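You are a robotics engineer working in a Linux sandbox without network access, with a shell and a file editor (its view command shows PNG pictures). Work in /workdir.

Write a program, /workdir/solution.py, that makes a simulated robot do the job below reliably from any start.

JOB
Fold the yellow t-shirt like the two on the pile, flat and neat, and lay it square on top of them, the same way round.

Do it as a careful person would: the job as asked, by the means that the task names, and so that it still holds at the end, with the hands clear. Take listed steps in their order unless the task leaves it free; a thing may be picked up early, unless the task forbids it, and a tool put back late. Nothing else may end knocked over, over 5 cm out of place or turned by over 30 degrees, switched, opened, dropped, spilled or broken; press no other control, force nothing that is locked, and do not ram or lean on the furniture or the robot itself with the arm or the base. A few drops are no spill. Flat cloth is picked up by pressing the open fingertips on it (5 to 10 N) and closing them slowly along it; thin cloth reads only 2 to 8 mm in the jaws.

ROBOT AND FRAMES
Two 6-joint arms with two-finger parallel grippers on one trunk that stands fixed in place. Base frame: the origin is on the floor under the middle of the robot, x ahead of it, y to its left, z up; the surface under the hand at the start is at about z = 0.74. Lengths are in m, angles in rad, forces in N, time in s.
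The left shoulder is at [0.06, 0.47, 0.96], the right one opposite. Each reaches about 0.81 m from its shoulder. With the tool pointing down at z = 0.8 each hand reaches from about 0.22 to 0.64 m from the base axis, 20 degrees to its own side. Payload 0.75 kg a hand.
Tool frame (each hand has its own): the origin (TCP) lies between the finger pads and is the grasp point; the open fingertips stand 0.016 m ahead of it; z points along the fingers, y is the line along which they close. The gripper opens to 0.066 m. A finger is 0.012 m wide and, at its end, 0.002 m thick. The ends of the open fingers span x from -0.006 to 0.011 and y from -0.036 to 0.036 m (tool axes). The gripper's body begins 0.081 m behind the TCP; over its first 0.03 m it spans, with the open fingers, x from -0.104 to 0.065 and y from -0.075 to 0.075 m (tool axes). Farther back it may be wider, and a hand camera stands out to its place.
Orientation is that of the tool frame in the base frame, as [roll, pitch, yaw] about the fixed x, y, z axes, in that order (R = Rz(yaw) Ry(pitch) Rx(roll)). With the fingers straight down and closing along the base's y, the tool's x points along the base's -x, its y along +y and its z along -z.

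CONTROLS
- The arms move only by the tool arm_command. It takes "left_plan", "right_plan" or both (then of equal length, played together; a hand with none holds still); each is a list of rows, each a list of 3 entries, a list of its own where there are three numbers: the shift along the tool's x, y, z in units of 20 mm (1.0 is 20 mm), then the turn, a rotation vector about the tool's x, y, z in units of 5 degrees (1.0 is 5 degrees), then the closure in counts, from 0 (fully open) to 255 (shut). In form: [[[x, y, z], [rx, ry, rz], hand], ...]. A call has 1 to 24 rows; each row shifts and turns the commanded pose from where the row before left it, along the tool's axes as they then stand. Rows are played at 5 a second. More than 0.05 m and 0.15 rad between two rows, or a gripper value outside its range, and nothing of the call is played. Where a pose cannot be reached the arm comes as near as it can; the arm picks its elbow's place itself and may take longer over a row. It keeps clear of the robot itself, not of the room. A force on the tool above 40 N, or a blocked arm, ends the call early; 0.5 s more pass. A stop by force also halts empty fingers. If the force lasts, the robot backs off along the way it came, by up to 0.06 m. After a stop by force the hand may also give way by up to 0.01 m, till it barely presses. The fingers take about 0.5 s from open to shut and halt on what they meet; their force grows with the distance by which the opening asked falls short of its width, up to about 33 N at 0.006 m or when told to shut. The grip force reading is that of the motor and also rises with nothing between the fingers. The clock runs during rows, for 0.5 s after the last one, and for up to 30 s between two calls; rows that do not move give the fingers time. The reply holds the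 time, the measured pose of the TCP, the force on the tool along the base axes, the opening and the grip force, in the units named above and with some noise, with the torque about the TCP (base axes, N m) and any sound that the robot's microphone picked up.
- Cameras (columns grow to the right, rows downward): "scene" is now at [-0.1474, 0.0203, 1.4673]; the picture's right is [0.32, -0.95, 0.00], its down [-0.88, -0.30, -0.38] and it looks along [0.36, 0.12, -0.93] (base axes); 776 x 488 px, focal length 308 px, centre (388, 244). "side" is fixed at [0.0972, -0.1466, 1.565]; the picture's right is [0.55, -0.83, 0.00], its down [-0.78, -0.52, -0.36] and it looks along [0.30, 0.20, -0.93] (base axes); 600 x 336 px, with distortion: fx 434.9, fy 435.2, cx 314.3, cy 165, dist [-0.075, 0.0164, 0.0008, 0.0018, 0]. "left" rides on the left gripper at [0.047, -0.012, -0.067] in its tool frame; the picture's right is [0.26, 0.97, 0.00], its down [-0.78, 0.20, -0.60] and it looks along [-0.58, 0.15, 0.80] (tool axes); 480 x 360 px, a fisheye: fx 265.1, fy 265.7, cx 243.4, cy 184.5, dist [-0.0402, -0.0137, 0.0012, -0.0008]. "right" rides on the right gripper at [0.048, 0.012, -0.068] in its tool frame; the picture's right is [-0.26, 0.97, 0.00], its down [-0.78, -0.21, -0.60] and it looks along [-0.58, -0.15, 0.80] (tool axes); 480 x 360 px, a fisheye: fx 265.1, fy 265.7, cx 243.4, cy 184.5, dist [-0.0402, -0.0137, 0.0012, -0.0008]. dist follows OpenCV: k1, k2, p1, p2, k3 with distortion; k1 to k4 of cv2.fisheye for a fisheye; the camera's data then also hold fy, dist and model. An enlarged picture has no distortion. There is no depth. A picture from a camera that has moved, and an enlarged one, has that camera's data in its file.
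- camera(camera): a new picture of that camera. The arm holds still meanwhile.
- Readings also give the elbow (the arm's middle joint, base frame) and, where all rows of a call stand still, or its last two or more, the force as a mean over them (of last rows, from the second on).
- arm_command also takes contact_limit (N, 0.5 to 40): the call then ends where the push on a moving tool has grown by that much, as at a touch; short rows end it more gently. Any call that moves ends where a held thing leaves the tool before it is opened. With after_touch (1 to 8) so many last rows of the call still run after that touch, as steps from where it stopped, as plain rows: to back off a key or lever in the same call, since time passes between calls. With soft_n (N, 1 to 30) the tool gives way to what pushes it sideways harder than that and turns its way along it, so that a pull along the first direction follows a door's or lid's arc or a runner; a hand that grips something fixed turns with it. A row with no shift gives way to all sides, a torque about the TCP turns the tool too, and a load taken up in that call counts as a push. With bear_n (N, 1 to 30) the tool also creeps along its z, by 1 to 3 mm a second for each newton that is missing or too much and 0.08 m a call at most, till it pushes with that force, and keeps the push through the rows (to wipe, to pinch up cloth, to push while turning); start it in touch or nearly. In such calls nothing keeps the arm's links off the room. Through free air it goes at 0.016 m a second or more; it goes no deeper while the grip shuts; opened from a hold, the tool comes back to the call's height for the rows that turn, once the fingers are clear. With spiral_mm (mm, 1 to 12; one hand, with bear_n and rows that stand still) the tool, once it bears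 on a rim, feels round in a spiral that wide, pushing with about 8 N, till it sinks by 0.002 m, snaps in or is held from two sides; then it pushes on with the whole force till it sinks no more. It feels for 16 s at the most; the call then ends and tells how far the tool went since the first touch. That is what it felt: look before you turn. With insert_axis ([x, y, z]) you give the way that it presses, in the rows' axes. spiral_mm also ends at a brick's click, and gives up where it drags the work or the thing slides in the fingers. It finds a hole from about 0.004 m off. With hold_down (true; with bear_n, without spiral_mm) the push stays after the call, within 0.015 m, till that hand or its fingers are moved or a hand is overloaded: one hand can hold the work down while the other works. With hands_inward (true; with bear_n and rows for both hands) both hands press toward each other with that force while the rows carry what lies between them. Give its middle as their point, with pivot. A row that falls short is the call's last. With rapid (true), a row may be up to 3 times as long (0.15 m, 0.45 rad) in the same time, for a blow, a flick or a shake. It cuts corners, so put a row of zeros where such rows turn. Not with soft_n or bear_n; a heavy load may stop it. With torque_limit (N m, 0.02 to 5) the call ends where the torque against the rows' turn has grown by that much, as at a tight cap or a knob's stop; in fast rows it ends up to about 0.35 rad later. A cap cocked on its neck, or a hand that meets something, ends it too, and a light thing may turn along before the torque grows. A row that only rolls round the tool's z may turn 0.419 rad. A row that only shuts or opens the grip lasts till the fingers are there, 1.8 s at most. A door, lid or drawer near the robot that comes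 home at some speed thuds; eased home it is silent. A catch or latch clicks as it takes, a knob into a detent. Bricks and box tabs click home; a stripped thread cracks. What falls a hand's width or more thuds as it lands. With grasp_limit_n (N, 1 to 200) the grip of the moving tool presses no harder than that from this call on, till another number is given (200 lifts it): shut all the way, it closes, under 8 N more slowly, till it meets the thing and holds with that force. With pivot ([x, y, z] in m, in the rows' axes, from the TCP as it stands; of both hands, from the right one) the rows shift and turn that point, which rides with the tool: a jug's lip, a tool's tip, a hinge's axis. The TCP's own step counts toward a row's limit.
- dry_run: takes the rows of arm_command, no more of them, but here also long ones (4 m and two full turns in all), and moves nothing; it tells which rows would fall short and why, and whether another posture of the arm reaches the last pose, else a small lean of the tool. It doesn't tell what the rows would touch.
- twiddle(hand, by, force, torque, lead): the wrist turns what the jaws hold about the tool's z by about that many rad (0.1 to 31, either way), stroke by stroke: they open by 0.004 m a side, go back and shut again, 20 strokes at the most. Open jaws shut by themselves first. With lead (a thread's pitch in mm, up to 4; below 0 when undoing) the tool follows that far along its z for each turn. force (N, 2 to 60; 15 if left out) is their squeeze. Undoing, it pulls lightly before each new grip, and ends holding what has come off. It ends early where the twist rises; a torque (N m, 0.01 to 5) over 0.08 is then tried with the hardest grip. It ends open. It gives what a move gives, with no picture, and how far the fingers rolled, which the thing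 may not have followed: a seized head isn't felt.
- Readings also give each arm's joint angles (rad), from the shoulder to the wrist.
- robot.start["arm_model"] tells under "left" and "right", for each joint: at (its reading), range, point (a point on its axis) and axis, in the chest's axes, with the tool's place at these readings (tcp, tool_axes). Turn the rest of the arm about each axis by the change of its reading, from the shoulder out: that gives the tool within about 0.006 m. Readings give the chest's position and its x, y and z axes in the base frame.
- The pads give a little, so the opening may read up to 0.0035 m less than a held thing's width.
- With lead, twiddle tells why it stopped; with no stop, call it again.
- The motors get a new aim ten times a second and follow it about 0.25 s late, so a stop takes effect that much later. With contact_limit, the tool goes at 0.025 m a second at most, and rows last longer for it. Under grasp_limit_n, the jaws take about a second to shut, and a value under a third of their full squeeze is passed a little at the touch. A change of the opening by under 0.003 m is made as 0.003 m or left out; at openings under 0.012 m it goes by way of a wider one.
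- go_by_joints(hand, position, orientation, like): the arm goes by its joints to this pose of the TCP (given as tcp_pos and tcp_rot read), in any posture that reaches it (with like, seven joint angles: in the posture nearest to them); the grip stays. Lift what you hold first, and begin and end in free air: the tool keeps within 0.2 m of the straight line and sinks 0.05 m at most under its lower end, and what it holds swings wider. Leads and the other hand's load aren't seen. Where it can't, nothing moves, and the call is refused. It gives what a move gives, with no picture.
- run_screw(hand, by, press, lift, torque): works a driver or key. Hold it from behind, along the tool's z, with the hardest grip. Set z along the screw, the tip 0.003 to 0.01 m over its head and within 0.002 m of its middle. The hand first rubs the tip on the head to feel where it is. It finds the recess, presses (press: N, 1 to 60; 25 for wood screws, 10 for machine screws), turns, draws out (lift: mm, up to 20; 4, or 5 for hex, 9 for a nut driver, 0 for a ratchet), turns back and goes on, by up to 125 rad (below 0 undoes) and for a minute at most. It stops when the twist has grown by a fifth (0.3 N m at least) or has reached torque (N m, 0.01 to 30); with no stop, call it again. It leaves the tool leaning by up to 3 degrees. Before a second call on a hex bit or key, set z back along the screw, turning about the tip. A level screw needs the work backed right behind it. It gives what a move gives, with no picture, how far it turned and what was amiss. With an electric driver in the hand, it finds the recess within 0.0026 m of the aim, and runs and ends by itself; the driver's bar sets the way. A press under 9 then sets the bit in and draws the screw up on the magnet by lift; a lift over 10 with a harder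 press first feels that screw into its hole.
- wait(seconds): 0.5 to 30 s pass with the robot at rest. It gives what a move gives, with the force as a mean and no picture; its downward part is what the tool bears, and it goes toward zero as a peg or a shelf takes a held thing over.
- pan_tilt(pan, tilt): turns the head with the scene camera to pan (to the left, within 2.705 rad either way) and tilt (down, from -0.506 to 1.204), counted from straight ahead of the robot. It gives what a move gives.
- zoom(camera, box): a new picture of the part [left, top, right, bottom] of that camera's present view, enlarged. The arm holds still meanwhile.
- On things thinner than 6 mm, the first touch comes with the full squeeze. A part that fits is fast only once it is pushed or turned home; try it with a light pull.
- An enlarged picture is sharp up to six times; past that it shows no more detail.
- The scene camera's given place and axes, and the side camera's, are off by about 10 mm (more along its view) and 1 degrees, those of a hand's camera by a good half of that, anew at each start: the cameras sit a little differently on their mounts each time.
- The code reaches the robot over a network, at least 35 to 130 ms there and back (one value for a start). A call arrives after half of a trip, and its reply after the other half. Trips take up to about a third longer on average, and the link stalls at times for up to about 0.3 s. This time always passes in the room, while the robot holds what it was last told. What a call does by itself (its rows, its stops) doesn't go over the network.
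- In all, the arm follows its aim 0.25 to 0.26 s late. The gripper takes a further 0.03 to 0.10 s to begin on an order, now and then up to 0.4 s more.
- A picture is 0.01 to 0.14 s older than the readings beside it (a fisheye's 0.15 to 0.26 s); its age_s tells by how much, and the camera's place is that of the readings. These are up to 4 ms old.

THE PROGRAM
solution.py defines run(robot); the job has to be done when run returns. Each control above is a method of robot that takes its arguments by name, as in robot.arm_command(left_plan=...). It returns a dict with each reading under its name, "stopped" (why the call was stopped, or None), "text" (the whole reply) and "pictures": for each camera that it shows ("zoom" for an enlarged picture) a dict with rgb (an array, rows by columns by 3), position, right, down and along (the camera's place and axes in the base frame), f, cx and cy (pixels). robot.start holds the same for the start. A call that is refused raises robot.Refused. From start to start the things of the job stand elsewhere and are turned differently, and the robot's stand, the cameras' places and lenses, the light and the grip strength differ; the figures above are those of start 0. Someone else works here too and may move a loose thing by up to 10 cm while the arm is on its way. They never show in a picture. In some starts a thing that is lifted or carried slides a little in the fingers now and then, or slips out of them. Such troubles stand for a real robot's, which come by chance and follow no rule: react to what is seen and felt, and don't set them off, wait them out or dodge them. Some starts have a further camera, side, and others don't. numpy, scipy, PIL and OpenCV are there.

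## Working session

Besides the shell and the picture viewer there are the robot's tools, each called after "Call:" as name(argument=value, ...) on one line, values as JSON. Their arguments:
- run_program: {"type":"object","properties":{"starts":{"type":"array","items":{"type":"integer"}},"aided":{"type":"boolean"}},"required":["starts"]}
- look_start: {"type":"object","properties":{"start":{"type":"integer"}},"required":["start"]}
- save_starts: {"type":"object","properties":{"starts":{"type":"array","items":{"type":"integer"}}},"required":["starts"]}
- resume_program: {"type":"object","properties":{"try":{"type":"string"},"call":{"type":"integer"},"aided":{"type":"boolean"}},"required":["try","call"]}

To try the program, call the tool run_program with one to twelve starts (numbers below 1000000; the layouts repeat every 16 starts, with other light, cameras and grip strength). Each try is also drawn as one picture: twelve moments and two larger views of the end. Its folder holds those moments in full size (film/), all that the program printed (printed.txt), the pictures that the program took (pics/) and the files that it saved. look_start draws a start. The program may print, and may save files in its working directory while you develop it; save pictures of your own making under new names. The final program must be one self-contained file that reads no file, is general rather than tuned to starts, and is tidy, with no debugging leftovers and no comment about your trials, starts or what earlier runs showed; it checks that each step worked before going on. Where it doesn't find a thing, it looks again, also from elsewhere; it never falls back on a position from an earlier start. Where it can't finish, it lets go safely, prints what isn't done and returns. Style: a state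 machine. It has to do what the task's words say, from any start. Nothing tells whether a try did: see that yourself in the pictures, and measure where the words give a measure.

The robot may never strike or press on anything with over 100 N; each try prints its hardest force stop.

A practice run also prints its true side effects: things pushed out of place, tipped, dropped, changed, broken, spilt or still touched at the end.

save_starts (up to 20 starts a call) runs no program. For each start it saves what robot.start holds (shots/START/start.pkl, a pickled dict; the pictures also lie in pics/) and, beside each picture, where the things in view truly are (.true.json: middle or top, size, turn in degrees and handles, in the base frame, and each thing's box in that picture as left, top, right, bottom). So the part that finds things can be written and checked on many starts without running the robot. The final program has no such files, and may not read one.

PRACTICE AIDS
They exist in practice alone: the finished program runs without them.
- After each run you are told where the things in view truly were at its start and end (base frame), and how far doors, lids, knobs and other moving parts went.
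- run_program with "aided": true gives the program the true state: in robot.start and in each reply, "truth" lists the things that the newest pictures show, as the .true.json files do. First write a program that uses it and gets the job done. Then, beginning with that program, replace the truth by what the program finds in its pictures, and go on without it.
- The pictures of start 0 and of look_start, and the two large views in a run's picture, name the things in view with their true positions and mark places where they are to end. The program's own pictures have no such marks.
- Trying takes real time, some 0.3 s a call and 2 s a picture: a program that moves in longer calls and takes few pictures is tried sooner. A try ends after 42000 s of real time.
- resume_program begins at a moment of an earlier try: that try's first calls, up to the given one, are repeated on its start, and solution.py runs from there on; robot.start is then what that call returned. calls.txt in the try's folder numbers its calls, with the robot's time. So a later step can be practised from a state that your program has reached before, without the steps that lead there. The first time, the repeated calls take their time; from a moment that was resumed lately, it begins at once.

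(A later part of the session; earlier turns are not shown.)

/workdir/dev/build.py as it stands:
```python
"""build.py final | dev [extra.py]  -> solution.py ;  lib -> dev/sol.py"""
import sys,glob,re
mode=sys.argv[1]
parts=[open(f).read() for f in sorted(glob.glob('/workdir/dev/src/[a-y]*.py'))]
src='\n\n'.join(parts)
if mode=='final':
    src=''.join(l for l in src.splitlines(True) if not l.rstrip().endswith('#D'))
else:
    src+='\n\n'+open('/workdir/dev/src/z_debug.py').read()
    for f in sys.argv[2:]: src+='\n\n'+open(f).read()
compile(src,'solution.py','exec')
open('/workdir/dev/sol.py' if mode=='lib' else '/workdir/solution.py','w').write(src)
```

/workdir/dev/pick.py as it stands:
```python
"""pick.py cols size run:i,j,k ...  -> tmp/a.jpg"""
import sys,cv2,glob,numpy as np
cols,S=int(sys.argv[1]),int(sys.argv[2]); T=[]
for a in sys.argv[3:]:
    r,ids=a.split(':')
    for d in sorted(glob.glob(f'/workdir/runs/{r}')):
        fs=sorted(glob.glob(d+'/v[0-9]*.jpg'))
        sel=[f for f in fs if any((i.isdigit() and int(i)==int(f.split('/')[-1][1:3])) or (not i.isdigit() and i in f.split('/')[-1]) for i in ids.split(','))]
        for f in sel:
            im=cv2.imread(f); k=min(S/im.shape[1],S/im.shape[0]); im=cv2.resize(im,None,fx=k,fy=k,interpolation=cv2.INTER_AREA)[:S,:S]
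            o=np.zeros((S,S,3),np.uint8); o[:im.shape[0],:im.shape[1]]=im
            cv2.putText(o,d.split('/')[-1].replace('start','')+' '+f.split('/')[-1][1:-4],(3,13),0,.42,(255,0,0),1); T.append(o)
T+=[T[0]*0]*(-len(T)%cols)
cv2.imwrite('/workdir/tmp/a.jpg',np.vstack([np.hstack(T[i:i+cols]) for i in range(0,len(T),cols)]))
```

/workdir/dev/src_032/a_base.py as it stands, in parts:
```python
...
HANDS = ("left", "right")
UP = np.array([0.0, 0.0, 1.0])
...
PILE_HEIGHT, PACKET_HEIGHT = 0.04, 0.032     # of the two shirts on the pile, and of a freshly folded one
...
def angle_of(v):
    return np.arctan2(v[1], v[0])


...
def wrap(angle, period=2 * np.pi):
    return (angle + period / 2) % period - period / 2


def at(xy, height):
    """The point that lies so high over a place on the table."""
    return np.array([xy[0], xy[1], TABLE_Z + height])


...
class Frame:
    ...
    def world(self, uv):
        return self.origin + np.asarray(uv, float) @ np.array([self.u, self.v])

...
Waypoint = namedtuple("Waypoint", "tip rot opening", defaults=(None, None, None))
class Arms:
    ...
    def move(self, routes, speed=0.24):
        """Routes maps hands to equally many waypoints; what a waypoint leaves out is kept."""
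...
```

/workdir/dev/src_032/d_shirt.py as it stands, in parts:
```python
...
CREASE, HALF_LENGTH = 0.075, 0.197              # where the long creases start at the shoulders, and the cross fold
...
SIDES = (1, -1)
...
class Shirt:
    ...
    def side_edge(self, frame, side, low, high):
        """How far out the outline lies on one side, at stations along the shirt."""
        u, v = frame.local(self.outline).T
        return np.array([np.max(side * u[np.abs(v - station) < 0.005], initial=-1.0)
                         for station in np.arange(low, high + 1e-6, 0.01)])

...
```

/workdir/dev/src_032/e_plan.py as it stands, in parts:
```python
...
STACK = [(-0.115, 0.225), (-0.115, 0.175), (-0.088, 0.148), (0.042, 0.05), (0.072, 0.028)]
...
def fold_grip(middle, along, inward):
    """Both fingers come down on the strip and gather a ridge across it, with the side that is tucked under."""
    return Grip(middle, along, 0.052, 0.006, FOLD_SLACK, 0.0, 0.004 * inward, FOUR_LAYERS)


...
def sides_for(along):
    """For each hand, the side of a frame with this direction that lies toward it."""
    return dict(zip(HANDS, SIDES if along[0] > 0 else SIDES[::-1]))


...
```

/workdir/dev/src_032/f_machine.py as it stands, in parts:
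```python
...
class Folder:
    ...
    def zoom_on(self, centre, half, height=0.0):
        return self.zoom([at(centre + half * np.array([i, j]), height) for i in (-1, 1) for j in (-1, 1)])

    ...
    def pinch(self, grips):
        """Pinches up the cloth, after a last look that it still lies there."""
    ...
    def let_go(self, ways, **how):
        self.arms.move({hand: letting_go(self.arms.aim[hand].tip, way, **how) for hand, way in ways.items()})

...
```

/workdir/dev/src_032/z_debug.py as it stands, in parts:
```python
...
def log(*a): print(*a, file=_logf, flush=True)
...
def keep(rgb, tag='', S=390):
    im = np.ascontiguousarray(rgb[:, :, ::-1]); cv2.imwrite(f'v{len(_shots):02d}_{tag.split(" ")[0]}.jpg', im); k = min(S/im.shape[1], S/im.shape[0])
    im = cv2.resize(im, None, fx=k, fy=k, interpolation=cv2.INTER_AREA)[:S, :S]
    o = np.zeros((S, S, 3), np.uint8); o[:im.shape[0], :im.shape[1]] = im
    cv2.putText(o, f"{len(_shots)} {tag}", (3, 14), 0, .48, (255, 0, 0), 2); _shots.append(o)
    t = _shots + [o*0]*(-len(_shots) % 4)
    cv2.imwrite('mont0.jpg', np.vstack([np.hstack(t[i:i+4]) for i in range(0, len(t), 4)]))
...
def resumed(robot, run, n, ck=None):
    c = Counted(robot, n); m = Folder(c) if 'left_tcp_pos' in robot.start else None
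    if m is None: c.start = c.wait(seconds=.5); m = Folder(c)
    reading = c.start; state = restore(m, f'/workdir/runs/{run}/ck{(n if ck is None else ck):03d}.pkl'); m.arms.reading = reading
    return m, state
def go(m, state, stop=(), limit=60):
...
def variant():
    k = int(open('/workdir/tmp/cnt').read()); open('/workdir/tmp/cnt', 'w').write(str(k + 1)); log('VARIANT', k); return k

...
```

View /workdir/tmp/a.jpg

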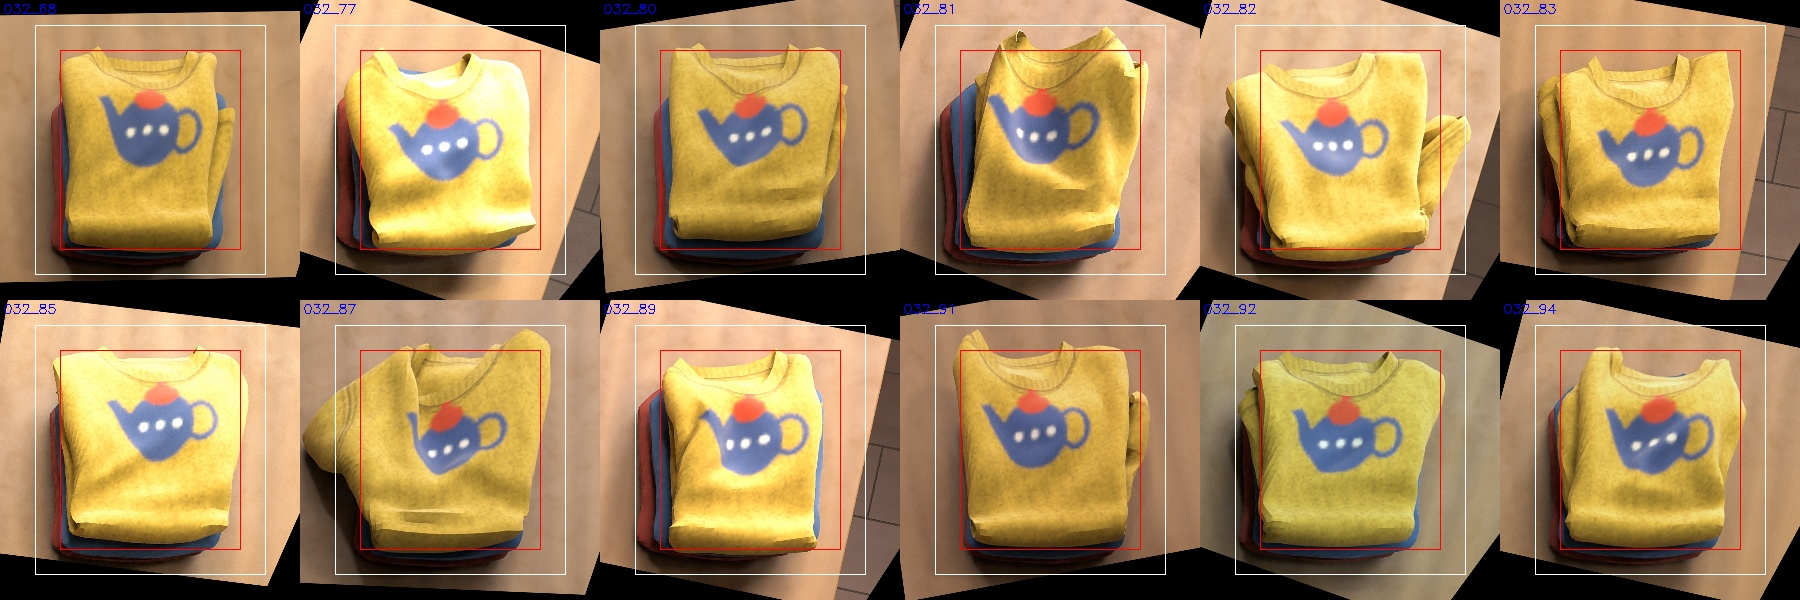

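```bash
cd /workdir; python3 dev/pick.py 6 320 032_start87:assess,held,check_strip,packet,over,laid 032_start82:assess,held,check_strip,packet,over,laid 2>&1 | tail -3; for s in 87 82 81 89; do echo == $s; sed -n '/STATE hang_by_crease/,/STATE check_pile/p' runs/032_start$s/log.txt | grep -v "pile ends\|truth" | cut -c1-240; done
```

```text
== 87
STATE hang_by_crease call=31 t=37.3 real=523
   option 1 right 1.06 0.32 [ 0.65 -0.01] [-0.94   0.342]
   option -1 left 1.26 0.00 [0.67 0.08] [-1.  0.]
   pinch left meet [0.583 0.046] place [0.582 0.04 ] cost 0.61 fingers [ 0.544 -0.151 -0.825] y [0.268 0.963 0.   ] right meet [0.349 0.062] place [0.349 0.056] cost 0.65 fingers [ 0.644 -0.014 -0.765] y [ 0.021  1.    -0.   ]
  . t=41.7 real=532 n=14 l:[0.578 0.041 0.788] lag[-4  1  3] F[-10  10   3] o=42.7 r:[0.352 0.053 0.787] lag[ 3 -3  2] F[ -5 -15   4] o=42.2
  . t=42.9 real=552 n=3 l:[0.582 0.038 0.745] lag[-3 -2  7] F[-11  11   7] o=42.7 r:[0.353 0.054 0.744] lag[ 6 -4  6] F[ -6 -14   8] o=42.0
  . t=45.3 real=629 n=9 l:[0.582 0.045 0.757] lag[ -4  -1 -13] F[ 14 -14  -7] o=4.8 r:[0.352 0.058 0.756] lag[  5  -7 -14] F[ 7 18 -9] o=3.6
STATE stretch_crease call=35 t=45.3 real=629
  . t=46.2 real=660 n=2 l:[0.58  0.047 0.801] lag[ -6   1 -19] F[ 3 -2 -7] o=4.8 r:[0.352 0.057 0.806] lag[  5  -7 -14] F[ 5 14 -6] o=3.6
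  . t=48.2 real=720 n=7 l:[0.619 0.129 1.048] lag[ -6 -11 -22] F[-2 -3 -4] o=4.8 r:[0.321 0.129 1.054] lag[ 22 -11 -16] F[ 4 -4 -6] o=3.6
   span 0.29739853875367783 asked 0.325
STATE tuck_sides call=37 t=48.2 real=720
  . t=52.2 real=842 n=17 l:[0.611 0.114 0.748] lag[-13 -14 -12] F[ 12 -11  -4] o=4.8 r:[0.321 0.119 0.762] lag[21 -9  2] F[ -2 -21   4] o=3.6
   held [-0.034 -0.039] [0.082 0.082] [0.116 0.121]
  . t=54.0 real=932 n=6 l:[0.632 0.148 0.825] lag[ -6  -1 -15] F[11 -7 -5] o=21.8 r:[0.292 0.142 0.817] lag[  6  -7 -23] F[ 0  1 -6] o=22.6
STATE check_strip call=40 t=54.0 real=932
  . t=57.9 real=943 n=16 l:[0.24  0.5   0.999] lag[  0   0 -11] F[ 0  1 -5] o=31.9 r:[ 0.233 -0.497  1.002] lag[-7  3 -8] F[-4  2 -6] o=32.4
   strip [0.159 0.368] [0.698 0.091] [-0.999 -0.044] ends 0.023 0.384
   edge [79. 80. 80. 80. 80. 79. 78. 77. 76. 75.]
   edge [67. 81. 88. 81. 63. 63. 64. 64. 64. 64.]
   strip collar 0.0 [0.049 0.   ] print [0.001 0.103]
STATE fetch_pile call=44 t=57.9 real=948
  . t=61.4 real=957 n=13 r:[ 0.406 -0.6    0.763] lag[3 1 3] F[ 2 -2  4] o=60.5
  . t=66.8 real=988 n=24 r:[ 0.429 -0.268  0.751] lag[-2 -1  4] F[-8 -4  3] o=60.5
  . t=69.2 real=996 n=9 r:[ 0.427 -0.319  0.937] lag[ 0 -2 -3] F[9 2 0] o=60.5
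STATE check_strip call=47 t=69.2 real=996
  . t=71.1 real=1001 n=7 l:[0.24  0.5   1.001] lag[ 0  0 -9] F[ 2  0 -1] o=31.9 r:[ 0.235 -0.499  1.006] lag[-5  1 -4] F[ 0  0 -6] o=32.4
   strip [0.16  0.369] [0.699 0.091] [-0.999 -0.044] ends 0.024 0.384
   edge [79. 80. 80. 80. 80. 79. 78. 76. 76. 75.]
   edge [67. 81. 88. 81. 63. 63. 64. 64. 64. 64.]
   strip collar 0.0010317111621480296 [0.029 0.02 ] print [0.001 0.103]
STATE take_strip call=51 t=71.1 real=1006
   pinch left meet [0.5   0.122] place [0.494 0.122] cost 0.44 fingers [ 0.025 -0.564 -0.825] y [0.999 0.044 0.   ] right meet [0.504 0.026] place [0.498 0.027] cost 0.76 fingers [ 0.068  0.641 -0.765] y [-0.994  0.106  0.   ]
  . t=74.8 real=1014 n=14 l:[0.49  0.122 0.793] lag[-4  0  8] F[-6  4  3] o=51.8 r:[0.498 0.019 0.784] lag[ 0 -8 -1] F[-14 -10   4] o=52.6
  . t=76.6 real=1126 n=3 l:[0.494 0.121 0.745] lag[-3 -1  7] F[-8  5  7] o=51.8 r:[0.507 0.032 0.755] lag[ 9  0 17] F[-12 -12  13] o=51.6
  . t=78.9 real=1352 n=9 l:[0.495 0.121 0.756] lag[ -7  -1 -14] F[ 0  0 -7] o=4.1 r:[0.502 0.03  0.757] lag[ -2  -2 -13] F[16 15 -8] o=4.8
STATE lay_on_pile call=55 t=78.9 real=1352
  . t=80.5 real=1445 n=5 l:[0.502 0.123 0.995] lag[ -1   1 -15] F[ 0 -1 -5] o=4.1 r:[0.507 0.03  0.991] lag[  2  -2 -19] F[-2 -2 -5] o=4.8
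   pile again [ 0. -0.]
  . t=82.7 real=1567 n=7 l:[ 0.522 -0.122  1.016] lag[-7  0 11] F[ 1 -2  2] o=4.1 r:[ 0.536 -0.224  0.994] lag[ -2   5 -11] F[15  5  1] o=4.8
  . t=86.1 real=1818 n=14 l:[ 0.341 -0.134  0.797] lag[ -2   2 -11] F[ 11 -19  -5] o=4.1 r:[ 0.354 -0.243  0.808] lag[3 1 0] F[ 7  1 -3] o=4.8
  . t=88.0 real=1937 n=6 l:[ 0.336 -0.088  0.875] lag[ -3   4 -13] F[ 0 -1 -6] o=30.0 r:[ 0.351 -0.289  0.883] lag[-4  0 -5] F[-2  1 -7] o=29.8
STATE check_pile call=64 t=88.0 real=1937
== 82
STATE hang_by_crease call=32 t=41.2 real=617
   option 1 left 1.73 0.00 [0.67 0.13] [-1.  0.]
   pinch left meet [0.585 0.097] place [0.586 0.103] cost 0.22 fingers [ 0.384 -0.066 -0.921] y [ 0.171  0.985 -0.   ] right meet [0.352 0.12 ] place [0.349 0.125] cost 1.52 fingers [ 0.579  0.282 -0.765] y [-0.438  0.899  0.   ]
  . t=45.6 real=626 n=15 l:[0.585 0.105 0.783] lag[-1  2 -2] F[-14  11   3] o=42.2 r:[0.352 0.123 0.787] lag[ 3 -2  2] F[ -5 -15   4] o=41.8
  . t=46.9 real=643 n=3 l:[0.588 0.103 0.743] lag[1 2 5] F[-13  11   7] o=42.1 r:[0.354 0.128 0.749] lag[ 7  2 11] F[ -4 -13   9] o=41.9
  . t=49.3 real=716 n=9 l:[0.584 0.1   0.754] lag[ -2   5 -16] F[ 17 -14  -7] o=3.9 r:[0.351 0.116 0.755] lag[  1  -5 -15] F[ 5 18 -8] o=2.3
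STATE stretch_crease call=36 t=49.3 real=716
  . t=50.3 real=741 n=2 l:[0.583 0.1   0.799] lag[ -3   5 -21] F[ 1 -1 -7] o=3.9 r:[0.351 0.116 0.804] lag[  1  -4 -16] F[ 4 15 -7] o=2.3
  . t=52.3 real=789 n=6 l:[0.623 0.068 1.052] lag[ -1  -2 -18] F[ 21 -18   5] o=3.9 r:[0.298 0.071 1.055] lag[ -1   1 -15] F[ 1  2 -5] o=2.3
  . t=53.9 real=826 n=4 l:[0.627 0.064 1.053] lag[ -4  -6 -17] F[ 11 -11   1] o=3.9 r:[0.297 0.07  1.059] lag[  5   0 -11] F[ 7 20  3] o=2.3
  . t=55.5 real=862 n=4 l:[0.631 0.061 1.065] lag[-7 -9 -5] F[ 2 -3  2] o=3.9 r:[0.295 0.068 1.059] lag[  9  -2 -11] F[ 6 18  3] o=2.3
   span 0.336532683084353 asked 0.35300000000000004
STATE tuck_sides call=40 t=55.5 real=862
  . t=59.5 real=1110 n=17 l:[0.635 0.077 0.763] lag[-4 -5  3] F[ 1 -2  2] o=3.9 r:[0.296 0.076 0.75 ] lag[ 10  -6 -10] F[ 7 15 -7] o=2.3
   held [0.053 0.054] [-0.062 -0.058] [0.115 0.112]
  . t=62.0 real=1290 n=9 l:[0.633 0.061 1.05 ] lag[ -6  -9 -20] F[ 19 -17   5] o=3.9 r:[0.294 0.068 1.054] lag[  8  -2 -16] F[ 2  2 -5] o=2.3
  . t=66.2 real=1512 n=18 l:[0.635 0.078 0.763] lag[-4 -6  3] F[ 0 -1  4] o=3.9 r:[0.297 0.065 0.749] lag[ 11  -6 -11] F[ 6 13 -6] o=2.3
   held [0.052 0.065] [-0.059 -0.056] [0.111 0.121]
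  . t=68.5 real=1605 n=6 l:[0.649 0.066 0.818] lag[ -3   3 -22] F[-1  1 -5] o=21.9 r:[0.273 0.047 0.83 ] lag[  2  -3 -10] F[ 5 12 -5] o=22.3
STATE check_strip call=46 t=68.5 real=1605
  . t=72.2 real=1612 n=15 l:[0.238 0.497 1.005] lag[-2 -3 -5] F[ 1  1 -5] o=31.9 r:[ 0.237 -0.499  1.004] lag[-3  1 -6] F[-4  2 -5] o=32.3
   strip [0.143 0.372] [0.675 0.125] [-1.    -0.017] ends 0.019 0.381
   edge [64. 67. 79. 68. 69. 70. 71. 72. 72. 72.]
   edge [66. 67. 68. 70. 73. 72. 72. 70. 69. 68.]
   strip collar 0.009488923194579318 [-0.003  0.001] print [-0.012  0.093]
STATE take_strip call=50 t=72.2 real=1617
   pinch left meet [0.477 0.172] place [0.471 0.171] cost 0.46 fingers [ 0.01  -0.565 -0.825] y [1.    0.017 0.   ] right meet [0.478 0.075] place [0.472 0.076] cost 1.12 fingers [ 0.085  0.639 -0.765] y [-0.991  0.132  0.   ]
  . t=76.2 real=1626 n=15 l:[0.468 0.173 0.789] lag[-2  1  4] F[-7  4  3] o=51.9 r:[0.471 0.073 0.785] lag[-1 -2  0] F[-11 -11   5] o=52.2
  . t=77.6 real=1666 n=3 l:[0.474 0.169 0.749] lag[ 1 -2 11] F[-8  5 14] o=52.2 r:[0.474 0.076 0.743] lag[ 1 -2  5] F[ -9 -10   7] o=52.2
  . t=80.0 real=1834 n=9 l:[0.474 0.169 0.76 ] lag[ -4  -2 -10] F[ 7 -5 -7] o=7.3 r:[0.476 0.076 0.754] lag[ -3  -1 -16] F[14 15 -8] o=5.2
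STATE lay_on_pile call=54 t=80.0 real=1834
  . t=81.7 real=1958 n=5 l:[0.476 0.171 0.997] lag[ -3   1 -13] F[ 1 -1 -5] o=7.3 r:[0.48  0.077 0.988] lag[  1   0 -22] F[ 4  3 -5] o=5.3
   pile again [ 0. -0.]
  . t=85.0 real=2135 n=11 l:[ 0.61  -0.098  0.999] lag[-7 -3 -6] F[-17  12   0] o=6.9 r:[ 0.645 -0.196  0.99 ] lag[ -3   3 -15] F[26  6  3] o=5.3
  . t=88.9 real=2382 n=16 l:[ 0.44  -0.149  0.809] lag[2 0 1] F[ 2 -3  3] o=6.8 r:[ 0.467 -0.249  0.802] lag[-2  4 -6] F[11  2 -7] o=5.2
  . t=90.9 real=2485 n=6 l:[ 0.421 -0.102  0.862] lag[ -3   4 -26] F[ 1 -1 -6] o=29.8 r:[ 0.476 -0.294  0.879] lag[-5  1 -9] F[ 1  1 -6] o=30.2
STATE check_pile call=63 t=90.9 real=2485
== 81
STATE hang_by_crease call=31 t=35.2 real=498
   option -1 left 1.13 0.00 [0.65 0.06] [-1.  0.]
   pinch left meet [0.598 0.126] place [0.599 0.12 ] cost 0.29 fingers [ 0.476  0.06  -0.878] y [-0.125  0.992  0.   ] right meet [0.345 0.122] place [0.347 0.116] cost 0.85 fingers [ 0.599  0.236 -0.765] y [-0.366  0.931  0.   ]
  . t=39.7 real=507 n=15 l:[0.594 0.116 0.787] lag[-5 -3  2] F[-13  10   3] o=42.7 r:[0.348 0.11  0.785] lag[ 0 -6  0] F[ -4 -14   4] o=42.0
  . t=41.0 real=525 n=3 l:[0.597 0.118 0.742] lag[-5 -4  4] F[-14  10   6] o=42.5 r:[0.351 0.118 0.747] lag[ 4 -3  9] F[ -5 -13   9] o=41.8
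  . t=43.5 real=596 n=9 l:[0.595 0.126 0.754] lag[ -7  -2 -16] F[ 14 -11  -7] o=0.0 r:[0.348 0.119 0.754] lag[  3  -7 -16] F[ 5 18 -8] o=3.4
   RETRY ['left']
  . t=44.5 real=628 n=1 l:[0.594 0.126 0.754] lag[ -8  -2 -16] F[ 12 -10  -7] o=42.5
  . t=45.6 real=667 n=3 l:[0.596 0.12  0.742] lag[-4 -2  4] F[-13  10   6] o=42.5
  . t=48.2 real=766 n=9 l:[0.592 0.127 0.754] lag[ -6  -1 -16] F[ 12 -10  -6] o=1.7
STATE stretch_crease call=38 t=48.2 real=766
  . t=49.2 real=795 n=2 l:[0.591 0.128 0.8  ] lag[ -8   1 -20] F[ 1 -2 -6] o=1.7 r:[0.348 0.119 0.804] lag[  3  -7 -16] F[ 5 17 -7] o=3.4
  . t=51.0 real=844 n=6 l:[0.603 0.115 1.05 ] lag[ -1  -5 -20] F[ 3 -3 -4] o=1.7 r:[0.281 0.118 1.057] lag[  2  -2 -13] F[ 0  1 -2] o=3.4
  . t=52.0 real=891 n=2 l:[0.606 0.112 1.057] lag[ -6  -8 -13] F[-6  3 -6] o=1.4 r:[0.277 0.119 1.054] lag[  4  -1 -16] F[ 4 19  3] o=3.4
  . t=53.0 real=931 n=2 l:[0.612 0.111 1.065] lag[-7 -9 -5] F[ 5 -6  4] o=1.4 r:[0.274 0.118 1.054] lag[  8  -2 -16] F[ 5 27  7] o=3.4
   span 0.3385375409622352 asked 0.35300000000000004
STATE tuck_sides call=42 t=53.0 real=931
  . t=57.0 real=1158 n=17 l:[0.61  0.105 0.743] lag[ -9  -3 -17] F[ 20 -17  -7] o=1.2 r:[0.274 0.101 0.761] lag[ 9 -7  1] F[ -6 -17   3] o=3.1
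   held [-0.045 -0.041] [0.092 0.091] [0.137 0.131]
  . t=59.7 real=1309 n=10 l:[0.615 0.109 1.054] lag[ -4 -11 -16] F[ 19 -16   6] o=1.4 r:[0.274 0.113 1.069] lag[ 8 -7 -1] F[2 6 4] o=3.1
  . t=63.6 real=1504 n=17 l:[0.613 0.085 0.76 ] lag[-5 -6  0] F[-11  10   3] o=1.2 r:[0.275 0.098 0.761] lag[ 9 -7  1] F[ -5 -17   2] o=3.1
   held [-0.025 -0.038] [0.092 0.092] [0.117 0.13 ]
  . t=65.7 real=1593 n=7 l:[0.625 0.111 0.818] lag[ -7  -1 -22] F[ 2 -2 -6] o=22.3 r:[0.251 0.12  0.821] lag[  0  -6 -19] F[ 1  2 -5] o=22.1
STATE check_strip call=48 t=65.7 real=1593
  . t=69.5 real=1601 n=15 l:[0.238 0.498 1.005] lag[-2 -2 -5] F[ 2  0 -5] o=32.4 r:[ 0.239 -0.501  1.007] lag[-1 -1 -3] F[-3  3 -5] o=32.2
   strip [0.151 0.373] [0.638 0.017] [-0.996  0.087] ends 0.013 0.385
   edge [58. 61. 61. 63. 65. 66. 72. 72. 76. 81.]
   edge [66. 71. 69. 66. 68. 70. 73. 76. 76. 76.]
   strip collar 0.006961808554044985 [-0.022  0.013] print [-0.022  0.078]
STATE fetch_pile call=52 t=69.5 real=1606
  . t=73.5 real=1613 n=15 r:[ 0.551 -0.455  0.767] lag[5 1 7] F[ 3 -1  3] o=60.2
  . t=76.7 real=1625 n=13 r:[ 0.5   -0.288  0.747] lag[1 4 0] F[11  2  0] o=60.2
  . t=79.0 real=1634 n=9 r:[ 0.515 -0.341  0.935] lag[ 1 -1 -5] F[12  1 -1] o=60.2
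STATE check_strip call=55 t=79.0 real=1634
  . t=81.3 real=1639 n=8 l:[0.238 0.499 1.008] lag[-2 -1 -2] F[ 1  0 -2] o=32.4 r:[ 0.244 -0.502  1.009] lag[ 4 -2 -1] F[ 5 -2  3] o=32.2
   strip [0.151 0.374] [0.639 0.017] [-0.996  0.087] ends 0.014 0.386
   edge [58. 61. 61. 62. 65. 66. 71. 72. 75. 81.]
   edge [66. 70. 70. 66. 68. 70. 74. 76. 76. 76.]
   strip collar 0.007250198381745395 [-0.022  0.013] print [-0.022  0.08 ]
STATE take_strip call=59 t=81.3 real=1644
   pinch left meet [0.447 0.08 ] place [0.441 0.081] cost 0.44 fingers [-0.049 -0.562 -0.825] y [ 0.996 -0.087 -0.   ] right meet [ 0.44  -0.007] place [ 0.434 -0.007] cost 0.50 fingers [ 0.056  0.642 -0.765] y [-0.996  0.087  0.   ]
  . t=84.9 real=1651 n=13 l:[0.436 0.08  0.788] lag[-6 -1  3] F[-8  7  3] o=52.3 r:[ 0.432 -0.011  0.788] lag[-1 -4  3] F[-7 -7  4] o=52.3
  . t=86.7 real=1745 n=3 l:[0.446 0.072 0.76 ] lag[ 1 -9 22] F[-9  8 20] o=51.6 r:[ 0.44  -0.003  0.753] lag[ 5  1 15] F[-6 -7 12] o=52.1
  . t=89.2 real=1936 n=9 l:[0.443 0.079 0.759] lag[ -9  -2 -11] F[ 4 -4 -7] o=3.4 r:[ 0.439 -0.007  0.758] lag[ -2  -3 -12] F[ 7  6 -9] o=6.5
   RETRY ['left']
  . t=90.3 real=2012 n=1 l:[0.444 0.08  0.76 ] lag[ -7  -1 -10] F[ 6 -5 -7] o=51.6
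  . t=91.5 real=2067 n=3 l:[0.45  0.072 0.759] lag[ 5 -5 21] F[-4  4 19] o=52.1
  . t=93.9 real=2215 n=9 l:[0.444 0.075 0.761] lag[-7 -2 -9] F[ 6 -6 -7] o=5.3
STATE lay_on_pile call=66 t=93.9 real=2215
  . t=95.5 real=2298 n=5 l:[0.447 0.076 0.996] lag[ -4  -1 -14] F[ 1 -1 -5] o=5.0 r:[ 0.442 -0.007  0.993] lag[  1  -3 -17] F[ 2  1 -6] o=6.5
   pile again [ 0. -0.]
  . t=98.2 real=2443 n=9 l:[ 0.564 -0.122  1.001] lag[-5 -2 -4] F[-14  15  -1] o=4.8 r:[ 0.603 -0.214  0.996] lag[ 1  1 -9] F[17  3  3] o=6.2
  . t=102.1 real=2703 n=15 l:[ 0.388 -0.181  0.802] lag[-4  0 -6] F[ 4 -6  0] o=4.8 r:[ 0.424 -0.273  0.804] lag[-1  2 -4] F[11  3 -5] o=6.5
  . t=104.0 real=2837 n=6 l:[ 0.37  -0.136  0.866] lag[ -7   3 -22] F[ 1 -2 -6] o=29.8 r:[ 0.438 -0.318  0.88 ] lag[-1  0 -8] F[ 0  1 -6] o=30.5
STATE check_pile call=75 t=104.0 real=2837
== 89
STATE hang_by_crease call=30 t=33.9 real=465
   option 1 left 1.65 0.00 [0.65 0.1 ] [-1.  0.]
   pinch left meet [0.601 0.033] place [0.603 0.039] cost 1.16 fingers [ 0.605 -0.222 -0.765] y [ 0.345  0.939 -0.   ] right meet [0.36  0.036] place [0.36  0.042] cost 0.48 fingers [ 0.564  0.013 -0.825] y [-0.023  1.    -0.   ]
  . t=38.1 real=474 n=14 l:[0.601 0.039 0.786] lag[-2  0  1] F[-12  10   4] o=42.0 r:[0.359 0.039 0.786] lag[-1 -2  1] F[ -4 -12   4] o=42.5
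  . t=39.4 real=489 n=3 l:[0.606 0.035 0.749] lag[ 2 -4 11] F[-10  10  11] o=42.0 r:[0.362 0.044 0.745] lag[1 1 7] F[ -4 -12   9] o=42.5
  . t=41.7 real=560 n=9 l:[0.602 0.037 0.752] lag[ -1   4 -18] F[ 14 -14  -9] o=3.5 r:[0.36  0.036 0.757] lag[ -1  -2 -13] F[ 6 16 -7] o=3.5
STATE stretch_crease call=34 t=41.7 real=560
  . t=42.7 real=583 n=2 l:[0.601 0.038 0.797] lag[ -2   5 -23] F[ 4 -4 -6] o=3.5 r:[0.359 0.034 0.806] lag[ -2  -3 -14] F[ 4  9 -6] o=3.5
  . t=44.6 real=631 n=7 l:[0.606 0.04  1.049] lag[  1   0 -21] F[ 1 -2 -3] o=3.5 r:[0.279 0.041 1.068] lag[-1  1 -2] F[ -3 -16  -7] o=3.5
  . t=45.4 real=649 n=1 l:[0.609 0.034 1.05 ] lag[ -2  -6 -20] F[ 19 -19   5] o=3.5 r:[0.277 0.041 1.068] lag[ 4  1 -2] F[ 3 10  5] o=3.5
  . t=46.4 real=672 n=2 l:[0.613 0.033 1.059] lag[ -6  -7 -11] F[-8  5 -4] o=3.5 r:[0.274 0.04  1.063] lag[ 9  0 -7] F[ 7 19  6] o=3.5
   span 0.3386220066709904 asked 0.35300000000000004
STATE tuck_sides call=38 t=46.4 real=672
  . t=50.4 real=787 n=17 l:[0.612 0.047 0.76 ] lag[-7 -5  0] F[-14  11   5] o=3.5 r:[0.273 0.048 0.75 ] lag[  7  -4 -10] F[ 8 18 -5] o=3.2
   held [0.053 0.052] [-0.053 -0.075] [0.105 0.127]
  . t=52.8 real=837 n=7 l:[0.631 0.035 0.819] lag[ -2   4 -21] F[ 15 -14  -6] o=22.5 r:[0.252 0.026 0.826] lag[  0  -5 -14] F[ 2  0 -6] o=22.2
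STATE check_strip call=41 t=52.8 real=837
  . t=56.3 real=844 n=15 l:[0.239 0.497 1.006] lag[-1 -3 -4] F[ 2  0 -5] o=32.5 r:[ 0.237 -0.499  1.006] lag[-3  1 -4] F[-3  2 -5] o=32.3
   strip [0.14  0.375] [0.626 0.095] [-0.999  0.035] ends 0.018 0.388
   edge [59. 61. 63. 65. 66. 68. 69. 69. 70. 70.]
   edge [61. 63. 64. 64. 65. 66. 66. 67. 69. 71.]
   strip collar 0.01137238362646059 [0.006 0.002] print [-0.005  0.096]
STATE take_strip call=45 t=56.3 real=849
   pinch left meet [0.431 0.144] place [0.425 0.144] cost 0.45 fingers [-0.02  -0.564 -0.825] y [ 0.999 -0.035  0.   ] right meet [0.428 0.058] place [0.422 0.058] cost 0.49 fingers [ 0.022  0.644 -0.765] y [-0.999  0.035  0.   ]
  . t=60.1 real=857 n=14 l:[0.423 0.146 0.789] lag[-2  2  4] F[-6  4  3] o=52.5 r:[0.419 0.056 0.786] lag[-3 -2  1] F[ -9 -11   4] o=52.2
  . t=61.4 real=908 n=3 l:[0.426 0.143 0.745] lag[0 0 7] F[-6  6  7] o=52.2 r:[0.424 0.063 0.75 ] lag[ 1  4 12] F[-8 -9 11] o=52.0
  . t=63.8 real=1129 n=9 l:[0.431 0.142 0.762] lag[-1 -2 -8] F[ 7 -5 -7] o=6.0 r:[0.425 0.059 0.757] lag[ -5   1 -13] F[10 11 -8] o=7.0
STATE lay_on_pile call=49 t=63.8 real=1129
  . t=65.3 real=1266 n=5 l:[0.431 0.143 0.997] lag[ -1  -1 -13] F[ 2 -1 -5] o=6.0 r:[0.427 0.061 0.99 ] lag[ -2   2 -20] F[ 2  2 -4] o=7.0
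   pile again [0. 0.]
  . t=69.2 real=1547 n=14 l:[ 0.465 -0.23   1.   ] lag[-5 -3 -5] F[-14  12   2] o=6.0 r:[ 0.487 -0.313  1.005] lag[-5 10  0] F[-12   4  -2] o=7.0
  . t=73.5 real=1860 n=18 l:[ 0.288 -0.268  0.812] lag[ 0 -1  4] F[ 2 -4  3] o=5.5 r:[ 0.308 -0.356  0.81 ] lag[-1  8  2] F[ 6  3 -2] o=7.0
  . t=75.6 real=2020 n=6 l:[ 0.277 -0.219  0.864] lag[ -1   4 -24] F[ 2 -5 -6] o=29.5 r:[ 0.315 -0.403  0.884] lag[-4  4 -4] F[ 0  1 -6] o=30.0
STATE check_pile call=58 t=75.6 real=2020
```

View /workdir/tmp/a.jpg

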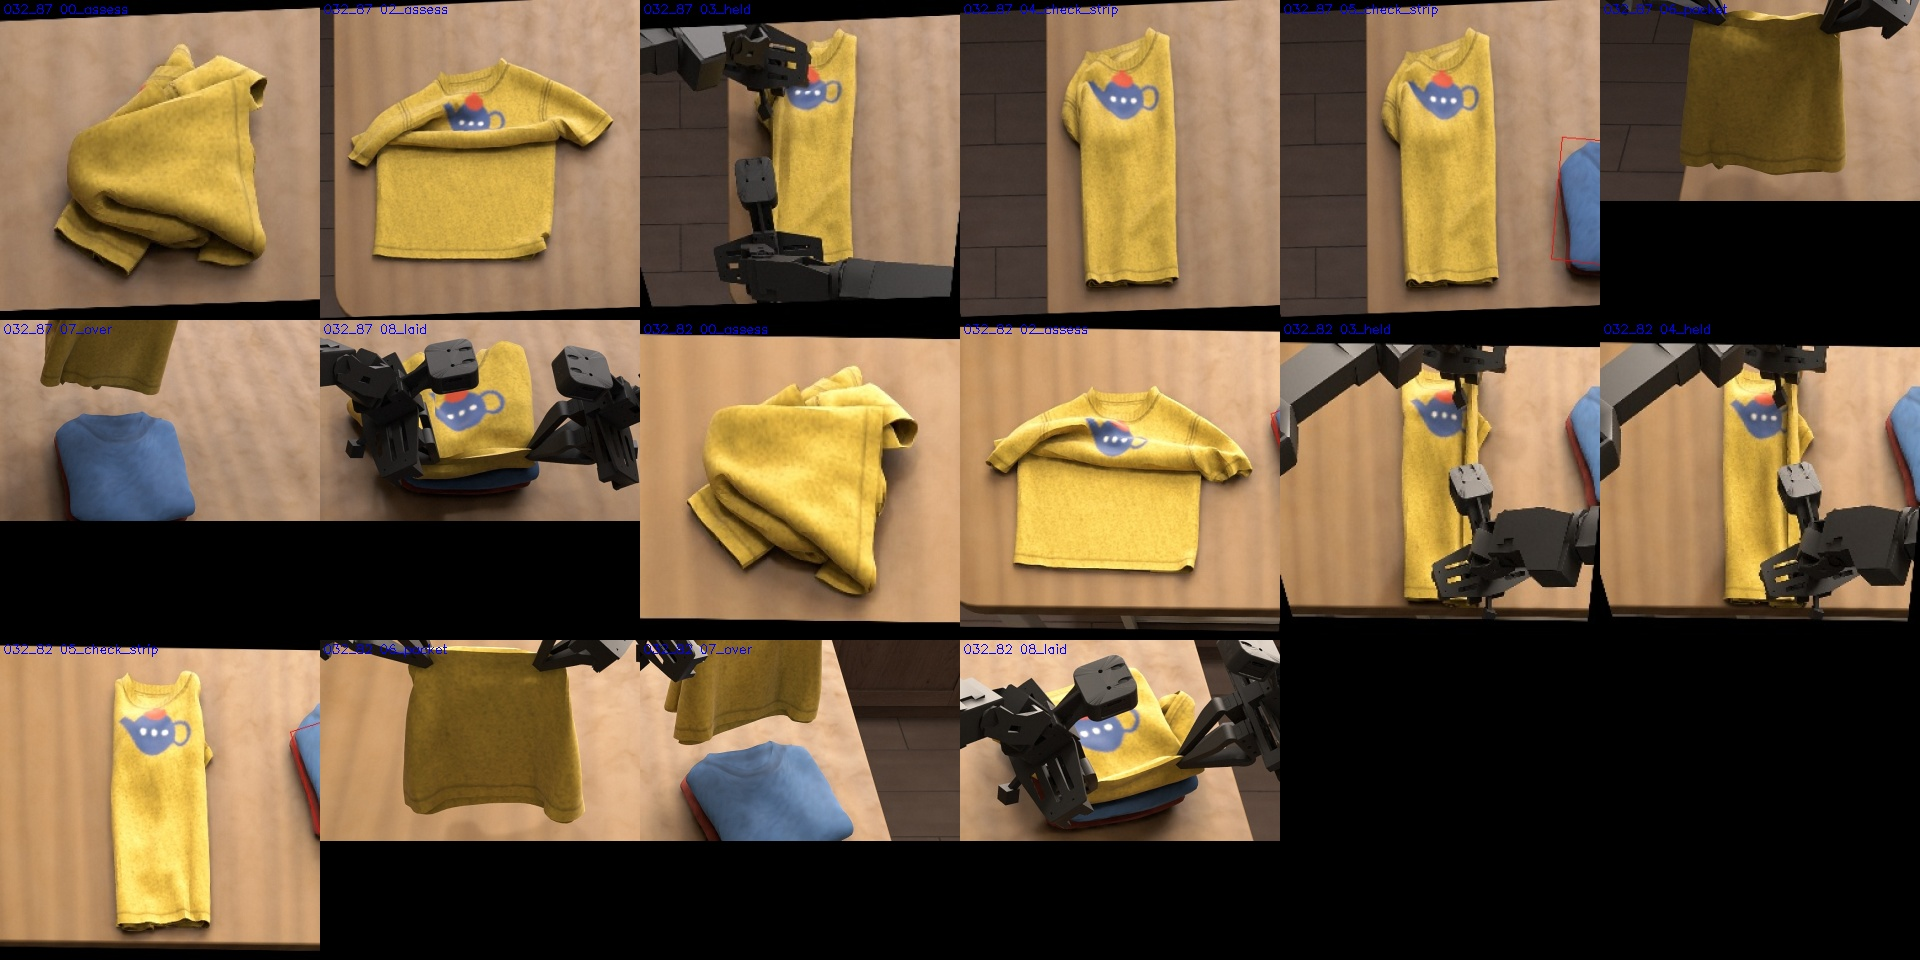

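```bash
cd /workdir
cat > dev/x_e.py <<'E'
def run(robot):
    m,s=resumed(robot,'025_start45',46); k=variant()
    V=[dict(width=.066,v=.188,depth=.028),dict(depth=.033),dict(twist=.22),dict(pitch=.45),dict(pitch=-.3)][k]; log(V)
    try:
        A=m.arms; pile=m.pile.frame; frame=m.frame; grips={}; S=sides_for(frame.v)
        for hand, side in S.items():
            edge = m.shirt.side_edge(frame, side, HALF_LENGTH - 0.01, HALF_LENGTH + 0.01).mean()
            grips[hand] = fold_grip(frame.world([side * (edge - V.get('depth',.023)), V.get('v',HALF_LENGTH)]), frame.v, -side * frame.u)._replace(width=V.get('width',.052))
        m.pinch(grips)
        m.span = np.linalg.norm(grips["left"].meet - grips["right"].meet) + 0.012
        rots={h:Rotation.from_rotvec(UP*own*V.get('twist',0))*A.aim[h].rot*Rotation.from_rotvec([0,-V.get('pitch',0),0]) for h,own in zip(HANDS,SIDES)}
        log({h:r.apply(UP) for h,r in rots.items()})
        mid=(grips["left"].meet+grips["right"].meet)/2
        A.move({h:[Waypoint(at(mid+S[h]*frame.u*m.span/2,.06)),Waypoint(at(mid+S[h]*frame.u*m.span/2,.14),rots[h]),Waypoint(at(mid+S[h]*frame.u*m.span/2,.27))] for h in HANDS})
        keep(m.zoom_on(m.frame.world([0, .2]), 0.14, 0.17).rgb, "packet")
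        turn = Rotation.from_rotvec(UP * wrap(angle_of(pile.v) - angle_of(m.frame.v)))
        laying = {hand: [Waypoint(at(pile.world([side * m.span / 2, v]), PILE_HEIGHT + height), turn * rots[hand])
                         for v, height in STACK] for hand, side in sides_for(pile.v).items()}
        A.move({h:laying[h][:1] for h in HANDS}); A.move({h:laying[h][1:] for h in HANDS},.15)
        keep(m.zoom_on(pile.origin, 0.15, 0.06).rgb, "laid")
        m.let_go({hand: side * pile.u for hand, side in sides_for(pile.v).items()}, sweep=0.045, opening=0.03)
        go(m,m.check_pile,(),20)
    except Exception:
        import traceback; log(traceback.format_exc())
E
echo 0 > tmp/cnt; python3 dev/build.py dev dev/x_par.py dev/x_e.py
```

```text
(no output)
```

Call:
resume_program(try="025_start45", call=46, aided=true)

```text
start 45: the program ran to its end; ended at 79 s after 14 calls; force stops 0; side effects: none; picture: runs/033_start45/film.png
truly, at the start (base frame, m): yellow t-shirt middle [0.327, 0.021, 0.763], its own corners (two of the hem, then the upper outer ends) [[0.236, 0.013, 0.742], [0.298, -0.055, 0.755], [0.37, -0.074, 0.752], [0.305, 0.126, 0.741]], the middle of its top edge [0.429, -0.027, 0.755], 24% lying open; folded blue t-shirt middle [0.348, -0.272, 0.77], turned -72.0 degrees; folded red t-shirt middle [0.351, -0.261, 0.75], turned -75.0 degrees
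truly, at the end (base frame, m): yellow t-shirt middle [0.33, -0.287, 0.796], its own corners (two of the hem, then the upper outer ends) [[0.395, -0.229, 0.796], [0.414, -0.285, 0.79], [0.377, -0.266, 0.793], [0.363, -0.335, 0.79]], the middle of its top edge [0.423, -0.246, 0.783], 25% lying open; folded blue t-shirt middle [0.348, -0.272, 0.77], turned -72.0 degrees; folded red t-shirt middle [0.351, -0.261, 0.75], turned -75.0 degrees
The shirt lies folded on the pile.
```

Call:
resume_program(try="025_start45", call=46, aided=true)

```text
start 45: the program ran to its end; ended at 79 s after 14 calls; force stops 0; side effects: none; picture: runs/034_start45/film.png
truly, at the start (base frame, m): yellow t-shirt middle [0.327, 0.021, 0.763], its own corners (two of the hem, then the upper outer ends) [[0.236, 0.013, 0.742], [0.298, -0.055, 0.755], [0.37, -0.074, 0.752], [0.305, 0.126, 0.741]], the middle of its top edge [0.429, -0.027, 0.755], 24% lying open; folded blue t-shirt middle [0.348, -0.272, 0.77], turned -72.0 degrees; folded red t-shirt middle [0.351, -0.261, 0.75], turned -75.0 degrees
truly, at the end (base frame, m): yellow t-shirt middle [0.333, -0.276, 0.795], its own corners (two of the hem, then the upper outer ends) [[0.387, -0.217, 0.795], [0.399, -0.335, 0.788], [0.4, -0.289, 0.791], [0.386, -0.279, 0.786]], the middle of its top edge [0.425, -0.22, 0.786], 31% lying open; folded blue t-shirt middle [0.348, -0.272, 0.77], turned -72.0 degrees; folded red t-shirt middle [0.351, -0.261, 0.75], turned -75.0 degrees
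The shirt lies folded on the pile.
```

Call:
resume_program(try="025_start45", call=46, aided=true)

```text
start 45: the program ran to its end; ended at 79 s after 14 calls; force stops 0; side effects: none; picture: runs/035_start45/film.png
truly, at the start (base frame, m): yellow t-shirt middle [0.327, 0.021, 0.763], its own corners (two of the hem, then the upper outer ends) [[0.236, 0.013, 0.742], [0.298, -0.055, 0.755], [0.37, -0.074, 0.752], [0.305, 0.126, 0.741]], the middle of its top edge [0.429, -0.027, 0.755], 24% lying open; folded blue t-shirt middle [0.348, -0.272, 0.77], turned -72.0 degrees; folded red t-shirt middle [0.351, -0.261, 0.75], turned -75.0 degrees
truly, at the end (base frame, m): yellow t-shirt middle [0.331, -0.265, 0.795], its own corners (two of the hem, then the upper outer ends) [[0.374, -0.185, 0.793], [0.416, -0.305, 0.785], [0.393, -0.246, 0.798], [0.39, -0.265, 0.786]], the middle of its top edge [0.413, -0.214, 0.782], 28% lying open; folded blue t-shirt middle [0.348, -0.272, 0.77], turned -72.0 degrees; folded red t-shirt middle [0.351, -0.261, 0.75], turned -75.0 degrees
Not done: the folded shirt does not lie square on the pile.
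```

Call:
resume_program(try="025_start45", call=46, aided=true)

```text
start 45: the program ran to its end; ended at 80 s after 14 calls; force stops 0; side effects: none; picture: runs/036_start45/film.png
truly, at the start (base frame, m): yellow t-shirt middle [0.327, 0.021, 0.763], its own corners (two of the hem, then the upper outer ends) [[0.236, 0.013, 0.742], [0.298, -0.055, 0.755], [0.37, -0.074, 0.752], [0.305, 0.126, 0.741]], the middle of its top edge [0.429, -0.027, 0.755], 24% lying open; folded blue t-shirt middle [0.348, -0.272, 0.77], turned -72.0 degrees; folded red t-shirt middle [0.351, -0.261, 0.75], turned -75.0 degrees
truly, at the end (base frame, m): yellow t-shirt middle [0.334, -0.262, 0.796], its own corners (two of the hem, then the upper outer ends) [[0.402, -0.199, 0.788], [0.398, -0.283, 0.785], [0.382, -0.232, 0.796], [0.398, -0.27, 0.784]], the middle of its top edge [0.421, -0.216, 0.782], 27% lying open; folded blue t-shirt middle [0.348, -0.272, 0.77], turned -72.0 degrees; folded red t-shirt middle [0.351, -0.261, 0.75], turned -75.0 degrees
The shirt lies folded on the pile.
```

Call:
resume_program(try="025_start45", call=46, aided=true)

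```text
start 45: the program ran to its end; ended at 79 s after 14 calls; force stops 0; side effects: none; picture: runs/037_start45/film.png
truly, at the start (base frame, m): yellow t-shirt middle [0.327, 0.021, 0.763], its own corners (two of the hem, then the upper outer ends) [[0.236, 0.013, 0.742], [0.298, -0.055, 0.755], [0.37, -0.074, 0.752], [0.305, 0.126, 0.741]], the middle of its top edge [0.429, -0.027, 0.755], 24% lying open; folded blue t-shirt middle [0.348, -0.272, 0.77], turned -72.0 degrees; folded red t-shirt middle [0.351, -0.261, 0.75], turned -75.0 degrees
truly, at the end (base frame, m): yellow t-shirt middle [0.341, -0.275, 0.794], its own corners (two of the hem, then the upper outer ends) [[0.38, -0.159, 0.775], [0.429, -0.346, 0.781], [0.416, -0.299, 0.785], [0.41, -0.251, 0.782]], the middle of its top edge [0.433, -0.232, 0.782], 32% lying open; folded blue t-shirt middle [0.348, -0.272, 0.77], turned -72.0 degrees; folded red t-shirt middle [0.351, -0.261, 0.75], turned -75.0 degrees
Not done: the folded shirt does not lie square on the pile.
```

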